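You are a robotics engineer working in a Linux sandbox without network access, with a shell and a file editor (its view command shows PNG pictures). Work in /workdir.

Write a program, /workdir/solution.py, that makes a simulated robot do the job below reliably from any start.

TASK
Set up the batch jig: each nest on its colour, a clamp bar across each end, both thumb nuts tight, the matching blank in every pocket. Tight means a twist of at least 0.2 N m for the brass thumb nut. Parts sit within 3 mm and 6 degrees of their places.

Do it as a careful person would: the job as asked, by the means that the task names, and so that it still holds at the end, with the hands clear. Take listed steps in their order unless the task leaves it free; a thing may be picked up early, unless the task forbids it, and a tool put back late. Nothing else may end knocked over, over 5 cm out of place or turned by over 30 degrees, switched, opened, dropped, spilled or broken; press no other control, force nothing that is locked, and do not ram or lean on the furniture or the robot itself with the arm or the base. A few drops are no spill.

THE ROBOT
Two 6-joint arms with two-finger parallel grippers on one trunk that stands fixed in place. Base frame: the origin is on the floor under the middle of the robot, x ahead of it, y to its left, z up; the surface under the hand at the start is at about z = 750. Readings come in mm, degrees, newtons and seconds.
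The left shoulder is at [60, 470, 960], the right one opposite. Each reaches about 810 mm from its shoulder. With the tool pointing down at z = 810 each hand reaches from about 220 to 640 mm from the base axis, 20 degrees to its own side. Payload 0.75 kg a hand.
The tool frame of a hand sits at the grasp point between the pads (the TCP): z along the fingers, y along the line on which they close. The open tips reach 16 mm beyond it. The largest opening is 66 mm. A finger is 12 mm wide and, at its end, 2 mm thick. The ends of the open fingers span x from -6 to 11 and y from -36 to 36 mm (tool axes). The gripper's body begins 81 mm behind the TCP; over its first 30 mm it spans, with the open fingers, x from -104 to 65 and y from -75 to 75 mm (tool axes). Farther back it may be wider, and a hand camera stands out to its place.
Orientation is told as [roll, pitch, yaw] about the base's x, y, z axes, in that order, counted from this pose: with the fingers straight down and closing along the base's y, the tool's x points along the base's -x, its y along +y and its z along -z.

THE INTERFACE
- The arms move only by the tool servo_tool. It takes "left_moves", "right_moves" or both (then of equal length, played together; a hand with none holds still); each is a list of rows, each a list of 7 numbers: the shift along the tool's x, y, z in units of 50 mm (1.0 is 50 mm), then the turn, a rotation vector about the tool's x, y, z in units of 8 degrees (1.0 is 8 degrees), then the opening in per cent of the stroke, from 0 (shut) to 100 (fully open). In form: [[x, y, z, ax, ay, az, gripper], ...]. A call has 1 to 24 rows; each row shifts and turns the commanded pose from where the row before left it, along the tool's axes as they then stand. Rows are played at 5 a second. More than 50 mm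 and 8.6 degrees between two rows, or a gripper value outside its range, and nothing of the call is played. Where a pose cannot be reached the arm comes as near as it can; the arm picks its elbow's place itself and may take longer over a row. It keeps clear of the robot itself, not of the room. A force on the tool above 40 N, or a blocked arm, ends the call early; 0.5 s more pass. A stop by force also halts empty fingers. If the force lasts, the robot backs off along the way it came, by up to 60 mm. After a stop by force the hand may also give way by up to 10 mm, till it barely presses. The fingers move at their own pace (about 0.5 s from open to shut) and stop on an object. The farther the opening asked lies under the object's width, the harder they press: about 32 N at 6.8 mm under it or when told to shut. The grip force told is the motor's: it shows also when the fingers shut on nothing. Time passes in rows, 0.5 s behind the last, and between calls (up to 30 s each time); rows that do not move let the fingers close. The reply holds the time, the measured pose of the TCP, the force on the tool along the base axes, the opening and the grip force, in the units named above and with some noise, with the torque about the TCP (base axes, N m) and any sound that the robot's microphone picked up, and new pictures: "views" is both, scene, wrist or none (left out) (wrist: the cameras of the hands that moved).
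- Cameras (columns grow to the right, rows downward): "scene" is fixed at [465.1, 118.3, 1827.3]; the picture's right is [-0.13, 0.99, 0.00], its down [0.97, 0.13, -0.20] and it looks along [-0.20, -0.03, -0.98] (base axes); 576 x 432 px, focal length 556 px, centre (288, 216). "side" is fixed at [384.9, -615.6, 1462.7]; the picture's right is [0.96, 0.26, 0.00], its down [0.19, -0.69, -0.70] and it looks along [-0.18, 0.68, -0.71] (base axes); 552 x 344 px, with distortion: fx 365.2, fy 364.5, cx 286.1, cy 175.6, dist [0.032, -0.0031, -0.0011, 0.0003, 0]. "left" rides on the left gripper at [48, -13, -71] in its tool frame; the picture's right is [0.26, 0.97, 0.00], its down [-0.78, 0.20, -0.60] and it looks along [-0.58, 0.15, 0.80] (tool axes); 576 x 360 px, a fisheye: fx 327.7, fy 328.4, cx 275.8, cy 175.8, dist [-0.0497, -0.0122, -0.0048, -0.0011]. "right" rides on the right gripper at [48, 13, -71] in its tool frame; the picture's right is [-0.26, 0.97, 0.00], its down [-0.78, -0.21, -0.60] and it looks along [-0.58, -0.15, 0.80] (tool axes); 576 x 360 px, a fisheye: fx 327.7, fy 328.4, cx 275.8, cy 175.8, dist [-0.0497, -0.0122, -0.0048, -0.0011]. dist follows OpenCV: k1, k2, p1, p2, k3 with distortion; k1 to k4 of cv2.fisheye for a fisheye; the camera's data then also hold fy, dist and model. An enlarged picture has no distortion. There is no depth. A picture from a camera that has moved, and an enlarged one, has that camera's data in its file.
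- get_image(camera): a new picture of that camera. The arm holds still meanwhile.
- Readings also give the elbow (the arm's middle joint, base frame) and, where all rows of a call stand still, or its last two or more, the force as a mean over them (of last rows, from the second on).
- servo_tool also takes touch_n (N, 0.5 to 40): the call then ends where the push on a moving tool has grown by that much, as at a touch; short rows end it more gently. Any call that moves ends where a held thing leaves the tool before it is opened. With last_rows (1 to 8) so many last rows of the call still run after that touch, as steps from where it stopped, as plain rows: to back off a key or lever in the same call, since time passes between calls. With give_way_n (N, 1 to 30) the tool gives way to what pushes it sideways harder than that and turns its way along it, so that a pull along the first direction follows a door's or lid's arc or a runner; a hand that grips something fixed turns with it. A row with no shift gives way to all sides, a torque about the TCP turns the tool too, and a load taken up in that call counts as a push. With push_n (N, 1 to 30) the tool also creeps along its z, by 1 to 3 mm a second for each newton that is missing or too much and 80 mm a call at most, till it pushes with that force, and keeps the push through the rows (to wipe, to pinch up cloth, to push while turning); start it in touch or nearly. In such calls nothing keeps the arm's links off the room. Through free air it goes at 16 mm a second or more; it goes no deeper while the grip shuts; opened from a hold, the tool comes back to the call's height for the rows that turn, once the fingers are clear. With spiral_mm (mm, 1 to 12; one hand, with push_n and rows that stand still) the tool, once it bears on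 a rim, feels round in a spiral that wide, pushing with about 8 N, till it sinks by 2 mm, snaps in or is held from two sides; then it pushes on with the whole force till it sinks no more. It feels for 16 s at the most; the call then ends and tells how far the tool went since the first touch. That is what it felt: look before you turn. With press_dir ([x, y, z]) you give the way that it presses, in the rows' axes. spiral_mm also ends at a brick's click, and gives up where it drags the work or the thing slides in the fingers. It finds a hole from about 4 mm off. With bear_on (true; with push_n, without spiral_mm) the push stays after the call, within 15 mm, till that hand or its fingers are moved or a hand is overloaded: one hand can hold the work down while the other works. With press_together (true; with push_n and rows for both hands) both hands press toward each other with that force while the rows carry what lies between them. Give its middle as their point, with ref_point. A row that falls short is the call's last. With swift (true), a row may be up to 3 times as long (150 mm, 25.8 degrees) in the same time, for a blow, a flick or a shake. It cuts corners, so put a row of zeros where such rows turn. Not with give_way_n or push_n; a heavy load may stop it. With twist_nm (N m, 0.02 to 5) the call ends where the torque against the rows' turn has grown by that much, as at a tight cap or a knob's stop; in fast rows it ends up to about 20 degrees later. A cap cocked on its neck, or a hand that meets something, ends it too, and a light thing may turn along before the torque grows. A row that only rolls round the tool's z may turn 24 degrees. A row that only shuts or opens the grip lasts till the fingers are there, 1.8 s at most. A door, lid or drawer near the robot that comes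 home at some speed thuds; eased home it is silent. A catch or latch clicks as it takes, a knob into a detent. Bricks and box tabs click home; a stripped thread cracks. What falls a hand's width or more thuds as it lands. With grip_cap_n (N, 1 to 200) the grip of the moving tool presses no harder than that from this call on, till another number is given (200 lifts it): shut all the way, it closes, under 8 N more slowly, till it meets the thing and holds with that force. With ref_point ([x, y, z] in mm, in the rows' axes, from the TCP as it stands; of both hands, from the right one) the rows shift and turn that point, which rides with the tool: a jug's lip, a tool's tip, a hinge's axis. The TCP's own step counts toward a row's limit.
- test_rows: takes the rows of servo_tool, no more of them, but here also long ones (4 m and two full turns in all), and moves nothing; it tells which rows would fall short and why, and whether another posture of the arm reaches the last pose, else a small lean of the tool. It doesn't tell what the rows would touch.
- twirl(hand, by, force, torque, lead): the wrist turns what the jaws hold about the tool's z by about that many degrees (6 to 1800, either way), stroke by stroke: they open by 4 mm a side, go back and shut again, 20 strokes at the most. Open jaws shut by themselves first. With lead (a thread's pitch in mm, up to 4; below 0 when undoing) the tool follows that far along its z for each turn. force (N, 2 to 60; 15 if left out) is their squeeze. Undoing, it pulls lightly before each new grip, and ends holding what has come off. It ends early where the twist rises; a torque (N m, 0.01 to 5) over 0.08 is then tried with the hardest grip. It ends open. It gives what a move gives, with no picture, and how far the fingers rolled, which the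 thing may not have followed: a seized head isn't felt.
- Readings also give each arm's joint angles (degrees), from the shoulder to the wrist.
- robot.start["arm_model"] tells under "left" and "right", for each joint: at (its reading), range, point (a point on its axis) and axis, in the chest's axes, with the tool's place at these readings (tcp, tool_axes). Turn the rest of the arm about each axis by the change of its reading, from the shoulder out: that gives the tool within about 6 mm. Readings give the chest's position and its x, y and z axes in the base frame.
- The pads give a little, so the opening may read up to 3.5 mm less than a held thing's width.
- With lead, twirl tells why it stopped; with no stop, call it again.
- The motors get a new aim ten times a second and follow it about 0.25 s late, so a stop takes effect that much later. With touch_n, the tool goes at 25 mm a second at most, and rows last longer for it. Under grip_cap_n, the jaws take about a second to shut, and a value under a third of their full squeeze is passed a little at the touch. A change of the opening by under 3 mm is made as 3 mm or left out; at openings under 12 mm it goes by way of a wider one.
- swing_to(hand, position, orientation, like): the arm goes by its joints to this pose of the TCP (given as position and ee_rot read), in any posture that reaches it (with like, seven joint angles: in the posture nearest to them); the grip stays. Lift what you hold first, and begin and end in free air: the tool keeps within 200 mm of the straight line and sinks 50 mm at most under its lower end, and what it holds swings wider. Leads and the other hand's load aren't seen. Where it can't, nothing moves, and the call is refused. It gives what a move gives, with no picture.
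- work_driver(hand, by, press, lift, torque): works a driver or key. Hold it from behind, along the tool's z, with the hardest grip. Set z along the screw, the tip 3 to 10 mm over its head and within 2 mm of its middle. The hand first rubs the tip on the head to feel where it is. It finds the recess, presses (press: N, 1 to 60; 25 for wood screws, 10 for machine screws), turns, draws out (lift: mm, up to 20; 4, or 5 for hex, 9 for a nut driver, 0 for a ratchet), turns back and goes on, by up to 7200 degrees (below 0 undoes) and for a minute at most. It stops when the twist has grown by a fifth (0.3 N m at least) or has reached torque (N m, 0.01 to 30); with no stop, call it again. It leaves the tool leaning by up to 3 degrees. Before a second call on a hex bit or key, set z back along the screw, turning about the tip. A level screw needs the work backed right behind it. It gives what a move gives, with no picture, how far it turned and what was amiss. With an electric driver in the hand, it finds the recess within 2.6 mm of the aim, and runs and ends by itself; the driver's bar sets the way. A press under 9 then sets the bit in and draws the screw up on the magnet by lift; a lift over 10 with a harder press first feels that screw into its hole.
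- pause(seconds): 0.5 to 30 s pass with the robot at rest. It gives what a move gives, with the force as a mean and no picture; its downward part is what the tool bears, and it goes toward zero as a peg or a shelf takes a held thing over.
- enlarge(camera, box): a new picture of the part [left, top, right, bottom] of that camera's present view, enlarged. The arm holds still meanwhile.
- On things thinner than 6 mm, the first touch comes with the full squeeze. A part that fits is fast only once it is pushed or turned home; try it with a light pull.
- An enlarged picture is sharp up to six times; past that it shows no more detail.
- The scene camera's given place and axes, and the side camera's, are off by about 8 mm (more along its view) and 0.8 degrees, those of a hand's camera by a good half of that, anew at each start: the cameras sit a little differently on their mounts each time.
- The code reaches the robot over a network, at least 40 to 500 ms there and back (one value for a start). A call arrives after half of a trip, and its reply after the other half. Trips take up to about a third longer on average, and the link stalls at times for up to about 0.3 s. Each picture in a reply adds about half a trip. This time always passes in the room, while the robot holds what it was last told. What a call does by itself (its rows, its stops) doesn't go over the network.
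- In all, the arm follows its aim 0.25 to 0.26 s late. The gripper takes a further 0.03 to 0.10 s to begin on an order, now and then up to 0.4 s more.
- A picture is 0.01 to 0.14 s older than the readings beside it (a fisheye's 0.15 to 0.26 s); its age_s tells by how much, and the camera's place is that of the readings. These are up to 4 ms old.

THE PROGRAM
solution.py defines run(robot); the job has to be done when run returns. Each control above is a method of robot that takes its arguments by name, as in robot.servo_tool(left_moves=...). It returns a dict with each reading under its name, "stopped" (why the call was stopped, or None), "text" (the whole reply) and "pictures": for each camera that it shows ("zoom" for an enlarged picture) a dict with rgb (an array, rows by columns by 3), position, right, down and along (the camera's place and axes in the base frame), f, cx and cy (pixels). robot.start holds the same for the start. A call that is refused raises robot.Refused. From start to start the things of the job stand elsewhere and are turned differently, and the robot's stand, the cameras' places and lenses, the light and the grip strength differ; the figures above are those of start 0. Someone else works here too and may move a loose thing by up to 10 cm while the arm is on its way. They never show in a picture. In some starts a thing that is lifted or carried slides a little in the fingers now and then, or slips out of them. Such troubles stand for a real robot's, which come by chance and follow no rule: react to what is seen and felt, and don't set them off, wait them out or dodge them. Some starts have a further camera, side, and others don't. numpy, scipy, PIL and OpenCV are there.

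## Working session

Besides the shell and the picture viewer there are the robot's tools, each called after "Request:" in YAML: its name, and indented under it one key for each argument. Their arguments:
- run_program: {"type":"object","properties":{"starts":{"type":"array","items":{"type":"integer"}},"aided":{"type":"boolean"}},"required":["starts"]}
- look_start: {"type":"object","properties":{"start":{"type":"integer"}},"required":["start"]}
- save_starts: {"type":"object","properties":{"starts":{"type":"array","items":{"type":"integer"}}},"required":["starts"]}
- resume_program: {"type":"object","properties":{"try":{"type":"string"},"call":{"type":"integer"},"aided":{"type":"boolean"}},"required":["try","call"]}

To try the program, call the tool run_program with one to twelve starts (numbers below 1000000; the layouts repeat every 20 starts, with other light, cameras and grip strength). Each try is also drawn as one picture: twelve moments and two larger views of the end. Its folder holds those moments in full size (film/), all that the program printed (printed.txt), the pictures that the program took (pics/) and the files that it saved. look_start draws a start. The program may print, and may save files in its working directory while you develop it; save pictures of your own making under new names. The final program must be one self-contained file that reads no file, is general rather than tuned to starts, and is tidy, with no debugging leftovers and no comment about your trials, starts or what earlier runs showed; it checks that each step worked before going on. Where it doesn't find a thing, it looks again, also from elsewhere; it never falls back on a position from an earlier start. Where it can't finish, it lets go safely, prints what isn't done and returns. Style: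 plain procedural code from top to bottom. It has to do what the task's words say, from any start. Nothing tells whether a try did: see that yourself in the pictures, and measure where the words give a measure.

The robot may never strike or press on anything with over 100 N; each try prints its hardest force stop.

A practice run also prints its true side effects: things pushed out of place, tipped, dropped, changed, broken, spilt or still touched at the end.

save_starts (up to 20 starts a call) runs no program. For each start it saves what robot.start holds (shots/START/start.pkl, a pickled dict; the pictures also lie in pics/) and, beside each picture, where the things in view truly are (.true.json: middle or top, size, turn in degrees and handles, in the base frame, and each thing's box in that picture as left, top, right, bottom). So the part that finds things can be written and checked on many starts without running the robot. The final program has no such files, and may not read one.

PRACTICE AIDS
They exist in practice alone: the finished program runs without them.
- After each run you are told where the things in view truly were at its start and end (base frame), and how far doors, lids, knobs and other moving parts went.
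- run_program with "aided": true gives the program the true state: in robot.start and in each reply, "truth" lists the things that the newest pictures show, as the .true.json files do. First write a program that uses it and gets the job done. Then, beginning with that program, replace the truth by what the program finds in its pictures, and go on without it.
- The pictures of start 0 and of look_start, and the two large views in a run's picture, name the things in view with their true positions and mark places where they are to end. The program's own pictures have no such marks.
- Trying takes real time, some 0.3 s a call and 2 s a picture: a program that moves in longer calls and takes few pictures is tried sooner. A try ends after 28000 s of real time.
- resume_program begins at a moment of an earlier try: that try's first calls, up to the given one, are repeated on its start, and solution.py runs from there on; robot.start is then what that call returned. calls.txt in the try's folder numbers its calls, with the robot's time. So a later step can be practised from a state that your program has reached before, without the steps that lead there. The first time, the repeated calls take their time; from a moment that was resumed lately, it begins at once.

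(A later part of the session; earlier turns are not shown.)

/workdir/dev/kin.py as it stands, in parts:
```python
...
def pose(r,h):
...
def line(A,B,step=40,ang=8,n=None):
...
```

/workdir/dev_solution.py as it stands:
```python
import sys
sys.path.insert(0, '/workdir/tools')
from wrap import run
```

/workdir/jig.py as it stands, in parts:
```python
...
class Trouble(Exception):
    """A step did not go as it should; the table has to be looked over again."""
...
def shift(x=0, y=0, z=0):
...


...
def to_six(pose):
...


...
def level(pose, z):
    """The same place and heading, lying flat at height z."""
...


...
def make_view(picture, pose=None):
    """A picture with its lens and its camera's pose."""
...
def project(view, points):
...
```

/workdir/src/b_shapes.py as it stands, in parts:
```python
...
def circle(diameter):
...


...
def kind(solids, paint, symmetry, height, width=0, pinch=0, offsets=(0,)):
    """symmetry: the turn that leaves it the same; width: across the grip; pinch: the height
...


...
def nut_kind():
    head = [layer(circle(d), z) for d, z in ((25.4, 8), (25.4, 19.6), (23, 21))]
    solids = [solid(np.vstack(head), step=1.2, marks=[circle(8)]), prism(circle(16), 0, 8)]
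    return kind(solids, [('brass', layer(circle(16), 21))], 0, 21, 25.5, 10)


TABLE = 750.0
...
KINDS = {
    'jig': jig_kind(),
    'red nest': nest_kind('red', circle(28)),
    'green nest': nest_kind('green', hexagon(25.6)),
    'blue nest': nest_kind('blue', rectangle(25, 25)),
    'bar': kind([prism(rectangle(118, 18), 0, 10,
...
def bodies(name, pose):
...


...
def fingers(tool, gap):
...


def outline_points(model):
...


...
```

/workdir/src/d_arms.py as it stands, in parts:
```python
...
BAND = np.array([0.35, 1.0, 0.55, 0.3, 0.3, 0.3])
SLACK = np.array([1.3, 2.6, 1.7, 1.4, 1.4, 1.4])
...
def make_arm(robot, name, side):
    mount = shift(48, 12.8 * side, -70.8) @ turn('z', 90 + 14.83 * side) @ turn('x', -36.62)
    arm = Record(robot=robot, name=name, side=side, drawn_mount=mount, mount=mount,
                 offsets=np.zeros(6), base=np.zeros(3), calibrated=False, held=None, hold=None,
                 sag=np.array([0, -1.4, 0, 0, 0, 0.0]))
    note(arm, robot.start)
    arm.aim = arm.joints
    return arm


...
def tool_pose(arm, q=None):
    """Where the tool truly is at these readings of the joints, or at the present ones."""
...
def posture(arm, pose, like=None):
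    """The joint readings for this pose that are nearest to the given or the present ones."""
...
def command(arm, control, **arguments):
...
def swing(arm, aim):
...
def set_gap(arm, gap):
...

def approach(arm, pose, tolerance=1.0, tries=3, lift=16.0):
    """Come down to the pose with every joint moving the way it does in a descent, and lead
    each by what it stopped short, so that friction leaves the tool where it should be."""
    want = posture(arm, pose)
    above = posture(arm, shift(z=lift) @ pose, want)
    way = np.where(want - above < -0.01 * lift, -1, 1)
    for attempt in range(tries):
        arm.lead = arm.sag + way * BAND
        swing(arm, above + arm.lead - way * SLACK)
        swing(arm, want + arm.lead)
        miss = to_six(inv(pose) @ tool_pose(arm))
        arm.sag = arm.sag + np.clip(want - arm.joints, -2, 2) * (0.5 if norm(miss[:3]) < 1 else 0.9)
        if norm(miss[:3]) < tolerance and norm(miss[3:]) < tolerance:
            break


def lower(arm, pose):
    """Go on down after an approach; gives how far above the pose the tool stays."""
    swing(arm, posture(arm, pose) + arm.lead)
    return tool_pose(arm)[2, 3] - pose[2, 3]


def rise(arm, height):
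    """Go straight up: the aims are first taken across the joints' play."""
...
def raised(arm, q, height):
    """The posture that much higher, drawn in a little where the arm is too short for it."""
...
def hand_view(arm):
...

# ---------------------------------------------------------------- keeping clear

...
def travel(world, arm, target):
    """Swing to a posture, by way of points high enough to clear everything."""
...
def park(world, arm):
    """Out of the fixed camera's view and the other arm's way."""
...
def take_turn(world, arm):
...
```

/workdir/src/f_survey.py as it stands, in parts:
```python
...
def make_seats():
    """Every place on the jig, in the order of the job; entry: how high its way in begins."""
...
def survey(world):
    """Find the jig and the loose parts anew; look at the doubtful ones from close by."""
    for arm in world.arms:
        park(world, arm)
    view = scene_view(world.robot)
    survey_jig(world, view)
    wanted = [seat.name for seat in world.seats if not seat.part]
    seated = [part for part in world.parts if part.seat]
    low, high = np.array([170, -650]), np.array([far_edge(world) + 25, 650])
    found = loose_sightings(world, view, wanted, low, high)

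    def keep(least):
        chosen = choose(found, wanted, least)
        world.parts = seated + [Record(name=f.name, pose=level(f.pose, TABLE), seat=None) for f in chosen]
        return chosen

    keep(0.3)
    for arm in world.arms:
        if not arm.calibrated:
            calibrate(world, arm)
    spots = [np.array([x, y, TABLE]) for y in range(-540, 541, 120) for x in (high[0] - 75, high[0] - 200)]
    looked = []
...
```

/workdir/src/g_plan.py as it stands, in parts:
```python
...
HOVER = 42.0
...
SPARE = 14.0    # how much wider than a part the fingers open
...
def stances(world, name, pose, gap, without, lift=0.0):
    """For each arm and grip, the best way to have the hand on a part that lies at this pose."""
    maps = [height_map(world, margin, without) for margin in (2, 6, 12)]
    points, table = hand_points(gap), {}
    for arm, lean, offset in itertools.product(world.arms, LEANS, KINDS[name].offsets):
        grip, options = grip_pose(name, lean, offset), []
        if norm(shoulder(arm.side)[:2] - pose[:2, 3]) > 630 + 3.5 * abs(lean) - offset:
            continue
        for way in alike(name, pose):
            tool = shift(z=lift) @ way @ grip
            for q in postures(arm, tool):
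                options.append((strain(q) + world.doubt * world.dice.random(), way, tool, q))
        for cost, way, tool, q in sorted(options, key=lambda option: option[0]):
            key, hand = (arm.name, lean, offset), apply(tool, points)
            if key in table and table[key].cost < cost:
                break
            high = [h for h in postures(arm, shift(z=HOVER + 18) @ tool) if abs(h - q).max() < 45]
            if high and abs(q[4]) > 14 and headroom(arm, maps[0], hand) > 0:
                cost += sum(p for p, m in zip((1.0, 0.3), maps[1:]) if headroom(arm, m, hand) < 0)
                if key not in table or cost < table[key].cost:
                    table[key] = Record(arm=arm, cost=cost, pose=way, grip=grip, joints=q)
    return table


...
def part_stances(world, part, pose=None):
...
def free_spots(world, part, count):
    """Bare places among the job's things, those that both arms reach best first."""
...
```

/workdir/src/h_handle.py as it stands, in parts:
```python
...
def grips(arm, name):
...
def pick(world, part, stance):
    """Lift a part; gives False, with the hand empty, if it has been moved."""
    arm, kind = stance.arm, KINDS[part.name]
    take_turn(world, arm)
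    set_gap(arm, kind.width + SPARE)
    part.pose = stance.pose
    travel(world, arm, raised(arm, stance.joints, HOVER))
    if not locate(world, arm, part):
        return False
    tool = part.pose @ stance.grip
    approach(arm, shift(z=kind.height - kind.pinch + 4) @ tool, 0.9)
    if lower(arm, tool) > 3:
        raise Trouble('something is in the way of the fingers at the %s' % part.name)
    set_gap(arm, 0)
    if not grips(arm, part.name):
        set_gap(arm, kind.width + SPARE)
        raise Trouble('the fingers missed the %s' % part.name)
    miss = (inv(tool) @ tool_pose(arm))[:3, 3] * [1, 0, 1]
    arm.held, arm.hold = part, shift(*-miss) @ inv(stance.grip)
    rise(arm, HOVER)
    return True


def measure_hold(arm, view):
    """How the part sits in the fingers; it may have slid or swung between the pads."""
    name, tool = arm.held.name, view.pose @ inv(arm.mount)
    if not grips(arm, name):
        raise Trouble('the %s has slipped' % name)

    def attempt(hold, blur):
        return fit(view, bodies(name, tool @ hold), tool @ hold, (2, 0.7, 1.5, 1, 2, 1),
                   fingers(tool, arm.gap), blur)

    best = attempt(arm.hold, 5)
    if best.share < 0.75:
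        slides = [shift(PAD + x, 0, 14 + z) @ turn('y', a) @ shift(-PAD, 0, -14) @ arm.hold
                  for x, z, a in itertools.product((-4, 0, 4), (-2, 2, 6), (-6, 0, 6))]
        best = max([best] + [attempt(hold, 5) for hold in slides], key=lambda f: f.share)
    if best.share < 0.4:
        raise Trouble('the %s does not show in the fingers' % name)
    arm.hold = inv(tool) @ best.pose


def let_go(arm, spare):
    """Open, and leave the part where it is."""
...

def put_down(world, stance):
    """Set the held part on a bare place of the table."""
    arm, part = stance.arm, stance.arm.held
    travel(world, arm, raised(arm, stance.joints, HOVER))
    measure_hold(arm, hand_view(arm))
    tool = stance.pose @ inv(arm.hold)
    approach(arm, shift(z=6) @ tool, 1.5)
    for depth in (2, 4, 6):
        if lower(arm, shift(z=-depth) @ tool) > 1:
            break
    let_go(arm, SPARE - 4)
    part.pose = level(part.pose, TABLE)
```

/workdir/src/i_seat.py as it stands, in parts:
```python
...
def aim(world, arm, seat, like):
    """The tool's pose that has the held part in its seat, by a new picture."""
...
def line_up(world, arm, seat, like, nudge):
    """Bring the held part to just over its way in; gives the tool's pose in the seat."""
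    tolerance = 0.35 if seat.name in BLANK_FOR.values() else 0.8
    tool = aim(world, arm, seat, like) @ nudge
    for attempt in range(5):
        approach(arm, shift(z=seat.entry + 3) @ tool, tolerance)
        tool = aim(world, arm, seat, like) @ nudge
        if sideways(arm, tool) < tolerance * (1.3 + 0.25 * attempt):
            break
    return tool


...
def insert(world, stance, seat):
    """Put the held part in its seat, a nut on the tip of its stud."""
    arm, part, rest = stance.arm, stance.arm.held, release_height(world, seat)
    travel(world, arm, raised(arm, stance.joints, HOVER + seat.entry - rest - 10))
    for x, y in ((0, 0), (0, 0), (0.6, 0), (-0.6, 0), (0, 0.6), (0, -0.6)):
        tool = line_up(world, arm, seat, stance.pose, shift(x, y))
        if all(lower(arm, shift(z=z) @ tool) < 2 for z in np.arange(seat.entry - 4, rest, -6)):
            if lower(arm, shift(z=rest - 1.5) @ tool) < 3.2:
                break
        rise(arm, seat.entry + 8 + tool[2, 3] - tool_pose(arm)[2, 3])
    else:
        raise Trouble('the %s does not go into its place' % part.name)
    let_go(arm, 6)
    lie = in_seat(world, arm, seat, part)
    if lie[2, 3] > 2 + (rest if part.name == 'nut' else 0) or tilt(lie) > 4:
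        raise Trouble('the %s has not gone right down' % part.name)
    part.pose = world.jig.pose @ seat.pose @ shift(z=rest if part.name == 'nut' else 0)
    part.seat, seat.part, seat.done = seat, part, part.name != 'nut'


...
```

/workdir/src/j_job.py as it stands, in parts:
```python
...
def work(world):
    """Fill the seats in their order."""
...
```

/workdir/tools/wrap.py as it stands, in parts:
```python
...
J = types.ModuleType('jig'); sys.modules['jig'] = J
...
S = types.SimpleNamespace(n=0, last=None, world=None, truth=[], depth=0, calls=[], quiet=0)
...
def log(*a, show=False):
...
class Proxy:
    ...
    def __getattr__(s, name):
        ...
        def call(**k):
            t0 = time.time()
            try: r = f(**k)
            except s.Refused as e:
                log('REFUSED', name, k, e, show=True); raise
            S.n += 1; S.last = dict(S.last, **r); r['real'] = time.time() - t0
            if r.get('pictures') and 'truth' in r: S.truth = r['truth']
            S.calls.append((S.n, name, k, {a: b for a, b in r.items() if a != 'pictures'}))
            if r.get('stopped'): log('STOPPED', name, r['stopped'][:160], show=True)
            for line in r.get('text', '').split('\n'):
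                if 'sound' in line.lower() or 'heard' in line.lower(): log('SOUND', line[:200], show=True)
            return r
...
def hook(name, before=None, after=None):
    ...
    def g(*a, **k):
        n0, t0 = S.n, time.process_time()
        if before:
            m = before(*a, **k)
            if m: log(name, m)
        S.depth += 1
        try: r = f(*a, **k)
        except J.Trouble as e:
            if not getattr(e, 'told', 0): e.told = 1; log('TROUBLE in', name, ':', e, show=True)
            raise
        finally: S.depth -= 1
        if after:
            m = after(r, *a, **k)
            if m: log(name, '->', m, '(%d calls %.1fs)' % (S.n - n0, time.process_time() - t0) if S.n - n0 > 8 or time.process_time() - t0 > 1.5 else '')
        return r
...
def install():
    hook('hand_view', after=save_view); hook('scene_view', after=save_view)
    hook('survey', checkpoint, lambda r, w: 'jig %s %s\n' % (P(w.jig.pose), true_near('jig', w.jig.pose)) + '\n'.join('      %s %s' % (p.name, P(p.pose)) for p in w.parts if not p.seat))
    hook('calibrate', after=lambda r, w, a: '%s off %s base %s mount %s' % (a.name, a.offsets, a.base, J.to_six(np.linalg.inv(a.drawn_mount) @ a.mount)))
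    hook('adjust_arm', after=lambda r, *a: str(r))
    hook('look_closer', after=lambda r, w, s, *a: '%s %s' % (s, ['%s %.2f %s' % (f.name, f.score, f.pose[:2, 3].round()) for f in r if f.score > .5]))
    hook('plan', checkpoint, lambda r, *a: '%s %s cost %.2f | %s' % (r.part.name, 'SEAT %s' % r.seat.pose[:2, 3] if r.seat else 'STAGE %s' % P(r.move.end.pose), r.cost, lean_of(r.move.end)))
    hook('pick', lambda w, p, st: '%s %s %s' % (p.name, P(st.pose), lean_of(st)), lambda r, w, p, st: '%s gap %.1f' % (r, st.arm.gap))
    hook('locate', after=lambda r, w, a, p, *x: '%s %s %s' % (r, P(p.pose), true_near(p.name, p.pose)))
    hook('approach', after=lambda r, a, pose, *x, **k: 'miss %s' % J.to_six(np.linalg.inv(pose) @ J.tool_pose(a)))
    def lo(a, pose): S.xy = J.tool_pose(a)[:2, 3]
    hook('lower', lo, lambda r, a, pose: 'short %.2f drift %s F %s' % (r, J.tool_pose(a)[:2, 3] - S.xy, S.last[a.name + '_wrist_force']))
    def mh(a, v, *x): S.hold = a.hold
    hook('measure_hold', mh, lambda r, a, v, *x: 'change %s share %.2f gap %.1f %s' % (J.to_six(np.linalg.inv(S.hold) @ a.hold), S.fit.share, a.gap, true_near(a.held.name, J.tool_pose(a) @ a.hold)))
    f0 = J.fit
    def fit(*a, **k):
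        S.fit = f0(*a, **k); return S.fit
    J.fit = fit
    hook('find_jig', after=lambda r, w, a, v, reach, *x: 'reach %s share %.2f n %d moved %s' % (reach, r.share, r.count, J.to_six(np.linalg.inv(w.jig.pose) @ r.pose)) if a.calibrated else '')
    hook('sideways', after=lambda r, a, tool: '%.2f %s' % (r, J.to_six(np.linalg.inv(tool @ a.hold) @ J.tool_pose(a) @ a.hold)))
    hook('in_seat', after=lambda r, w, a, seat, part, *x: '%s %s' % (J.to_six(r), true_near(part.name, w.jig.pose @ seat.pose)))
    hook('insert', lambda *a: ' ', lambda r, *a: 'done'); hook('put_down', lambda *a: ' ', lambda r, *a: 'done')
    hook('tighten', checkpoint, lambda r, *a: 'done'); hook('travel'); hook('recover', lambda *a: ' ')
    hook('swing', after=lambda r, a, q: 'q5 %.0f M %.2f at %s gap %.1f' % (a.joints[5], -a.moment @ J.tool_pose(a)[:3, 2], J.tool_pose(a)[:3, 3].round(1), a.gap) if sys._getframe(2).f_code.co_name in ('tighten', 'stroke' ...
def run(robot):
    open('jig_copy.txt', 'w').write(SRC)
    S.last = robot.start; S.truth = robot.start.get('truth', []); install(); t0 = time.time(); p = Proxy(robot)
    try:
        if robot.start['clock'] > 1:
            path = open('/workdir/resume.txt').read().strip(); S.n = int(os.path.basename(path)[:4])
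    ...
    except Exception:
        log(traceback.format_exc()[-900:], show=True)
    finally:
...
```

Request:
run_program:
  starts: [7,4,11,12]
  aided: true

```text
start 7: the program ran to its end; ended at 21 s after 1 calls; force stops 0; side effects: none; picture: runs/025_start7/film.png
truly, at the start (base frame, mm): jig plate middle [440.0, 40.0, 771.0], turned -90.0 degrees; red nest middle [419.0, 315.0, 755.0], turned 4.0 degrees; brass seal middle [391.0, -125.0, 762.0], turned 21.0 degrees; brass seal middle [513.0, -435.0, 762.0], turned -25.0 degrees; brass seal middle [452.0, -219.0, 762.0], turned -88.0 degrees; blue nest middle [387.0, 390.0, 755.0], turned 5.0 degrees; aluminium cube middle [421.0, -405.0, 762.0], turned -172.0 degrees; aluminium cube middle [309.0, -355.0, 762.0], turned 6.0 degrees; aluminium cube middle [377.0, -213.0, 762.0], turned 43.0 degrees; green nest middle [423.0, 217.0, 755.0], turned 1.0 degrees; copper hexagon middle [314.0, -164.0, 762.0], turned -22.0 degrees; copper hexagon middle [327.0, -63.0, 762.0], turned -151.0 degrees; copper hexagon middle [367.0, -408.0, 762.0], turned 76.0 degrees; clamp bar middle [461.0, -286.0, 755.0], turned -9.0 degrees; clamp bar middle [460.0, -349.0, 755.0], turned 18.0 degrees; brass thumb nut middle [314.0, -258.0, 760.0], turned -172.0 degrees
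truly, at the end (base frame, mm): jig plate middle [440.0, 40.0, 771.0], turned -90.0 degrees; red nest middle [419.0, 315.0, 755.0], turned 4.0 degrees; brass seal middle [391.0, -125.0, 762.0], turned 21.0 degrees; brass seal middle [513.0, -435.0, 762.0], turned -25.0 degrees; brass seal middle [452.0, -219.0, 762.0], turned -88.0 degrees; blue nest middle [387.0, 390.0, 755.0], turned 5.0 degrees; aluminium cube middle [421.0, -405.0, 762.0], turned -172.0 degrees; aluminium cube middle [309.0, -355.0, 762.0], turned 6.0 degrees; aluminium cube middle [377.0, -213.0, 762.0], turned 43.0 degrees; green nest middle [423.0, 217.0, 755.0], turned 1.0 degrees; copper hexagon middle [314.0, -164.0, 762.0], turned -22.0 degrees; copper hexagon middle [327.0, -63.0, 762.0], turned -151.0 degrees; copper hexagon middle [367.0, -408.0, 762.0], turned 76.0 degrees; clamp bar middle [461.0, -286.0, 755.0], turned -9.0 degrees; clamp bar middle [460.0, -349.0, 755.0], turned 18.0 degrees; brass thumb nut middle [314.0, -258.0, 760.0], turned -172.0 degrees
1571.4 1582.7

start 4: the program ran to its end; ended at 21 s after 1 calls; force stops 0; side effects: none; picture: runs/025_start4/film.png
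truly, at the start (base frame, mm): jig plate middle [390.0, 90.0, 771.0], turned -90.0 degrees; red nest middle [345.0, 332.0, 755.0], turned 1.0 degrees; brass seal middle [266.0, 188.0, 762.0], turned -175.0 degrees; brass seal middle [436.0, -61.0, 762.0], turned -156.0 degrees; brass seal middle [395.0, -283.0, 762.0], turned 0.0 degrees; blue nest middle [362.0, 415.0, 755.0], turned 9.0 degrees; aluminium cube middle [267.0, -157.0, 762.0], turned 114.0 degrees; aluminium cube middle [260.0, -359.0, 762.0], turned -161.0 degrees; aluminium cube middle [269.0, -82.0, 762.0], turned 37.0 degrees; green nest middle [367.0, 243.0, 755.0], turned 1.0 degrees; copper hexagon middle [317.0, -163.0, 762.0], turned -21.0 degrees; copper hexagon middle [274.0, 48.0, 762.0], turned -92.0 degrees; copper hexagon middle [452.0, -211.0, 762.0], turned 100.0 degrees; clamp bar middle [386.0, -174.0, 755.0], turned -103.0 degrees; clamp bar middle [346.0, -417.0, 755.0], turned -177.0 degrees; brass thumb nut middle [321.0, -262.0, 760.0], turned -126.0 degrees
truly, at the end (base frame, mm): jig plate middle [390.0, 90.0, 771.0], turned -90.0 degrees; red nest middle [345.0, 332.0, 755.0], turned 1.0 degrees; brass seal middle [266.0, 188.0, 762.0], turned -175.0 degrees; brass seal middle [436.0, -61.0, 762.0], turned -156.0 degrees; brass seal middle [395.0, -283.0, 762.0], turned 0.0 degrees; blue nest middle [362.0, 415.0, 755.0], turned 9.0 degrees; aluminium cube middle [267.0, -157.0, 762.0], turned 114.0 degrees; aluminium cube middle [260.0, -359.0, 762.0], turned -161.0 degrees; aluminium cube middle [269.0, -82.0, 762.0], turned 37.0 degrees; green nest middle [367.0, 243.0, 755.0], turned 1.0 degrees; copper hexagon middle [317.0, -163.0, 762.0], turned -21.0 degrees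; copper hexagon middle [274.0, 48.0, 762.0], turned -92.0 degrees; copper hexagon middle [452.0, -211.0, 762.0], turned 100.0 degrees; clamp bar middle [386.0, -174.0, 755.0], turned -103.0 degrees; clamp bar middle [346.0, -417.0, 755.0], turned -177.0 degrees; brass thumb nut middle [321.0, -262.0, 760.0], turned -126.0 degrees
1571.4 1583.6

start 11: the program ran to its end; ended at 21 s after 1 calls; force stops 0; side effects: none; picture: runs/025_start11/film.png
truly, at the start (base frame, mm): jig plate middle [490.0, 40.0, 771.0], turned -90.0 degrees; red nest middle [452.0, 291.0, 755.0], turned 0.0 degrees; brass seal middle [541.0, -222.0, 762.0], turned -95.0 degrees; brass seal middle [379.0, 36.0, 762.0], turned 173.0 degrees; brass seal middle [386.0, -337.0, 762.0], turned -70.0 degrees; blue nest middle [465.0, 367.0, 755.0], turned -8.0 degrees; aluminium cube middle [451.0, -220.0, 762.0], turned -165.0 degrees; aluminium cube middle [439.0, -166.0, 762.0], turned -179.0 degrees; aluminium cube middle [513.0, -175.0, 762.0], turned -41.0 degrees; green nest middle [445.0, 207.0, 755.0], turned -172.0 degrees; copper hexagon middle [458.0, -105.0, 762.0], turned 4.0 degrees; copper hexagon middle [359.0, -210.0, 762.0], turned -26.0 degrees; copper hexagon middle [451.0, -410.0, 762.0], turned -40.0 degrees; clamp bar middle [505.0, -274.0, 755.0], turned 4.0 degrees; clamp bar middle [486.0, -351.0, 755.0], turned 12.0 degrees; brass thumb nut middle [370.0, -77.0, 760.0], turned 70.0 degrees
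truly, at the end (base frame, mm): jig plate middle [490.0, 40.0, 771.0], turned -90.0 degrees; red nest middle [452.0, 291.0, 755.0], turned 0.0 degrees; brass seal middle [541.0, -222.0, 762.0], turned -95.0 degrees; brass seal middle [379.0, 36.0, 762.0], turned 173.0 degrees; brass seal middle [386.0, -337.0, 762.0], turned -70.0 degrees; blue nest middle [465.0, 367.0, 755.0], turned -8.0 degrees; aluminium cube middle [451.0, -220.0, 762.0], turned -165.0 degrees; aluminium cube middle [439.0, -166.0, 762.0], turned -179.0 degrees; aluminium cube middle [513.0, -175.0, 762.0], turned -41.0 degrees; green nest middle [445.0, 207.0, 755.0], turned -172.0 degrees; copper hexagon middle [458.0, -105.0, 762.0], turned 4.0 degrees; copper hexagon middle [359.0, -210.0, 762.0], turned -26.0 degrees; copper hexagon middle [451.0, -410.0, 762.0], turned -40.0 degrees; clamp bar middle [505.0, -274.0, 755.0], turned 4.0 degrees; clamp bar middle [486.0, -351.0, 755.0], turned 12.0 degrees; brass thumb nut middle [370.0, -77.0, 760.0], turned 70.0 degrees
1571.6 1582.6

start 12: the program ran to its end; ended at 21 s after 1 calls; force stops 0; side effects: none; picture: runs/025_start12/film.png
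truly, at the start (base frame, mm): jig plate middle [313.0, 148.0, 771.0], turned -88.0 degrees; red nest middle [320.0, 375.0, 755.0], turned -2.0 degrees; brass seal middle [206.0, -155.0, 762.0], turned -154.0 degrees; brass seal middle [392.0, -138.0, 762.0], turned -176.0 degrees; brass seal middle [227.0, -257.0, 762.0], turned 129.0 degrees; blue nest middle [320.0, 447.0, 755.0], turned 4.0 degrees; aluminium cube middle [391.0, -22.0, 762.0], turned -9.0 degrees; aluminium cube middle [345.0, -36.0, 762.0], turned 109.0 degrees; aluminium cube middle [224.0, -50.0, 762.0], turned -29.0 degrees; green nest middle [320.0, 312.0, 755.0], turned 0.0 degrees; copper hexagon middle [299.0, -76.0, 762.0], turned -84.0 degrees; copper hexagon middle [292.0, -7.0, 762.0], turned -66.0 degrees; copper hexagon middle [378.0, -87.0, 762.0], turned 149.0 degrees; clamp bar middle [358.0, -184.0, 755.0], turned 3.0 degrees; clamp bar middle [355.0, -249.0, 755.0], turned 150.0 degrees; brass thumb nut middle [293.0, -127.0, 760.0], turned 175.0 degrees
truly, at the end (base frame, mm): jig plate middle [313.0, 148.0, 771.0], turned -88.0 degrees; red nest middle [320.0, 375.0, 755.0], turned -2.0 degrees; brass seal middle [206.0, -155.0, 762.0], turned -154.0 degrees; brass seal middle [392.0, -138.0, 762.0], turned -176.0 degrees; brass seal middle [227.0, -257.0, 762.0], turned 129.0 degrees; blue nest middle [320.0, 447.0, 755.0], turned 4.0 degrees; aluminium cube middle [391.0, -22.0, 762.0], turned -9.0 degrees; aluminium cube middle [345.0, -36.0, 762.0], turned 109.0 degrees; aluminium cube middle [224.0, -50.0, 762.0], turned -29.0 degrees; green nest middle [320.0, 312.0, 755.0], turned 0.0 degrees; copper hexagon middle [299.0, -76.0, 762.0], turned -84.0 degrees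; copper hexagon middle [292.0, -7.0, 762.0], turned -66.0 degrees; copper hexagon middle [378.0, -87.0, 762.0], turned 149.0 degrees; clamp bar middle [358.0, -184.0, 755.0], turned 3.0 degrees; clamp bar middle [355.0, -249.0, 755.0], turned 150.0 degrees; brass thumb nut middle [293.0, -127.0, 760.0], turned 175.0 degrees
1571.3 1584.1
```

```bash
cd /workdir && python - <<'EOF'
def sub(p,a,b):
    s=open(p).read(); assert a in s,(p,a); open(p,'w').write(s.replace(a,b))
def between(p,a,b,new):
    s=open(p).read(); i=s.index(a); j=s.index(b,i) if b else len(s); open(p,'w').write(s[:i]+new+s[j:])
sub('src/b_shapes.py','((25.4, 8), (25.4, 19.6), (23, 21))','((26, 8), (26, 19.7), (23.6, 21))')
sub('src/b_shapes.py','marks=[circle(8)]','marks=[circle(8.3)]')
sub('src/b_shapes.py','0, 21, 25.5, 10)','0, 21, 26, 10)')
sub('src/d_arms.py','''# ---------------------------------------------------------------- keeping clear''','''def close_view(arm, view, model):
    """An enlargement of the part of a hand picture that shows the model."""
    pixels = project(view, outline_points(model))
    box = np.clip([pixels.min(0) - 15, pixels.max(0) + 15], 0, view.rgb.shape[1::-1])
    zoom = arm.robot.enlarge(camera=arm.name, box=box.round().ravel().tolist())['pictures']['zoom']
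    return make_view(zoom, view.pose)


# ---------------------------------------------------------------- keeping clear''')
sub('src/d_arms.py','held=None, hold=None,','held=None, hold=None, key=None,')
between('src/d_arms.py','def approach','def lower','''def approach(arm, pose, tolerance=1.0, tries=3):
    """Come down to the pose with every joint moving the way it does in a descent, and lead
    each by what it stopped short, so that friction leaves the tool where it should be."""
    want = posture(arm, pose)
    above = posture(arm, shift(z=10) @ pose, want)
    way = np.where(abs(want - above) > 0.1, np.sign(want - above), np.sign(want - arm.joints))
    for attempt in range(tries):
        arm.lead = arm.sag + way * BAND
        if ((want - arm.joints) * way < -0.1).any() or tool_pose(arm)[2, 3] < pose[2, 3] + 10:
            swing(arm, above + arm.lead - way * SLACK)
        swing(arm, want + arm.lead)
        miss = to_six(inv(pose) @ tool_pose(arm))
        arm.sag = arm.sag + np.clip(want - arm.joints, -2, 2) * (0.5 if norm(miss[:3]) < 1 else 0.9)
        if norm(miss[:3]) < tolerance and norm(miss[3:]) < tolerance:
            break


''')
sub('src/g_plan.py','table[key] = Record(arm=arm, cost=cost,','table[key] = Record(arm=arm, key=key, cost=cost,')
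sub('src/h_handle.py',"arm.held, arm.hold = part, shift(*-miss) @ inv(stance.grip)","arm.held, arm.hold, arm.key = part, shift(*-miss) @ inv(stance.grip), stance.key")
sub('src/h_handle.py',"kind.height - kind.pinch + 4) @ tool, 0.9)","kind.height - kind.pinch + 4) @ tool, 1.3)")
between('src/h_handle.py','def put_down',None,'''def put_down(world, stance):
    """Set the held part on a bare place; the table straightens one that has swung in the fingers."""
    arm, part = stance.arm, stance.arm.held
    travel(world, arm, raised(arm, stance.joints, HOVER))
    measure_hold(arm, hand_view(arm))
    tool = stance.pose @ stance.grip
    tool = shift(z=max(TABLE - (tool @ arm.hold)[2, 3], 0)) @ tool
    approach(arm, shift(z=8) @ tool, 3)
    if not any(lower(arm, shift(z=-depth) @ tool) > 1 for depth in (1.5, 4, 7)):
        raise Trouble('the %s finds no ground' % part.name)
    if tool_pose(arm)[2, 3] > tool[2, 3] + 6:
        raise Trouble('something lies where the %s was to go' % part.name)
    let_go(arm, SPARE - 4)
    part.pose = level(part.pose, TABLE)


def set_aside(world, arm):
    """Get rid of the held part, so that it can be taken anew."""
    for spot in free_spots(world, arm.held, 40):
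        options = part_stances(world, arm.held, spot)
        if arm.key in options:
            take_turn(world, arm)
            return put_down(world, options[arm.key])
    raise Trouble('there is no room to put the %s down' % arm.held.name)


''')
sub('src/i_seat.py','''    measure_hold(arm, view)
    return nearest''','''    measure_hold(arm, view)
    if KINDS[seat.name].height > 10:
        close_view(arm, view, bodies(seat.name, tool_pose(arm) @ arm.hold))
    return nearest''')
sub('src/i_seat.py','''    tool = aim(world, arm, seat, like) @ nudge
    for attempt in range(5):
        approach(arm, shift(z=seat.entry + 3) @ tool, tolerance)''','''    tool = aim(world, arm, seat, like) @ nudge
    for attempt in range(5):
        approach(arm, shift(z=seat.entry + (6 if seat.name == 'nut' else 4)) @ tool, 2 * tolerance)''')
sub('src/i_seat.py','np.arange(seat.entry - 4, rest, -6)','np.arange(seat.entry - 4, rest, -8)')
sub('src/f_survey.py','''    wanted = [seat.name for seat in world.seats if not seat.part]
    seated = [part for part in world.parts if part.seat]
''','''    wanted = [seat.name for seat in world.seats if not seat.part]
    known = [part for part in world.parts if part.seat]
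    for arm in world.arms:
        if arm.held:
            wanted.remove(arm.held.name)
            arm.held.pose = shift(z=TABLE)
            known.append(arm.held)
''')
sub('src/f_survey.py','world.parts = seated +','world.parts = known +')
between('src/j_job.py','def run(',None,'''def clear_hands(world):
    """Lift the hands away from whatever they were at."""
    for arm in world.arms:
        command(arm, world.robot.pause, seconds=0.5)
        if arm.held and not grips(arm, arm.held.name):
            world.parts.remove(arm.held)
            arm.held = None
        if tool_pose(arm)[2, 3] < TABLE + 90:
            if not arm.held and arm.gap < 45:
                set_gap(arm, arm.gap + 6)
            rise(arm, HOVER)


def finish(world):
    for attempt in range(12):
        try:
            if attempt or not world.jig:
                clear_hands(world)
                survey(world)
            for arm in world.arms:
                if arm.held:
                    set_aside(world, arm)
            work(world)
            break
        except Trouble as reason:
            print('Looking again:', reason)
            world.doubt = min(world.doubt + 0.3, 1.5)
    for arm in world.arms:
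        park(world, arm)


def run(robot):
    world = Record(robot=robot, arms=[make_arm(robot, 'left', -1), make_arm(robot, 'right', 1)],
                   jig=None, parts=[], seats=make_seats(), bounds=None, doubt=0,
                   dice=np.random.default_rng(0))
    finish(world)
''')
sub('tools/wrap.py',"hook('hand_view', after=save_view);","hook('hand_view', after=save_view); hook('close_view', after=save_view);")
sub('tools/wrap.py',"log('TROUBLE in', name, ':', e, show=True)","log('TROUBLE in', name, ':', e)")
sub('tools/wrap.py',"log('STOPPED', name, r['stopped'][:160], show=True)","log('STOPPED', name, r['stopped'][:160])")
sub('tools/wrap.py',"log('SOUND', line[:200], show=True)","log('SOUND', line[:200])")
sub('tools/wrap.py',"""    f0 = J.fit
""","""    J.print = lambda *a: log('PRINT', *a)
    f0 = J.fit
""")
sub('tools/wrap.py',"log(traceback.format_exc()[-900:], show=True)","log(traceback.format_exc()[-1500:]); print('CRASH', traceback.format_exc()[-150:])")
sub('tools/wrap.py',"'change %s share %.2f gap %.1f %s' % (J.to_six(np.linalg.inv(S.hold) @ a.hold), S.fit.share, a.gap,","'change %s share %.2f gap %.1f %s' % (J.to_six(np.linalg.inv(S.hold) @ a.hold), r or 0, a.gap,")
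sub('src/h_handle.py',"    arm.hold = inv(tool) @ best.pose\n","    arm.hold = inv(tool) @ best.pose\n    return best.share\n")
EOF
python tools/build.py && cp dev_solution.py solution.py && python -c "import jig"
```

```text
(no output)
```

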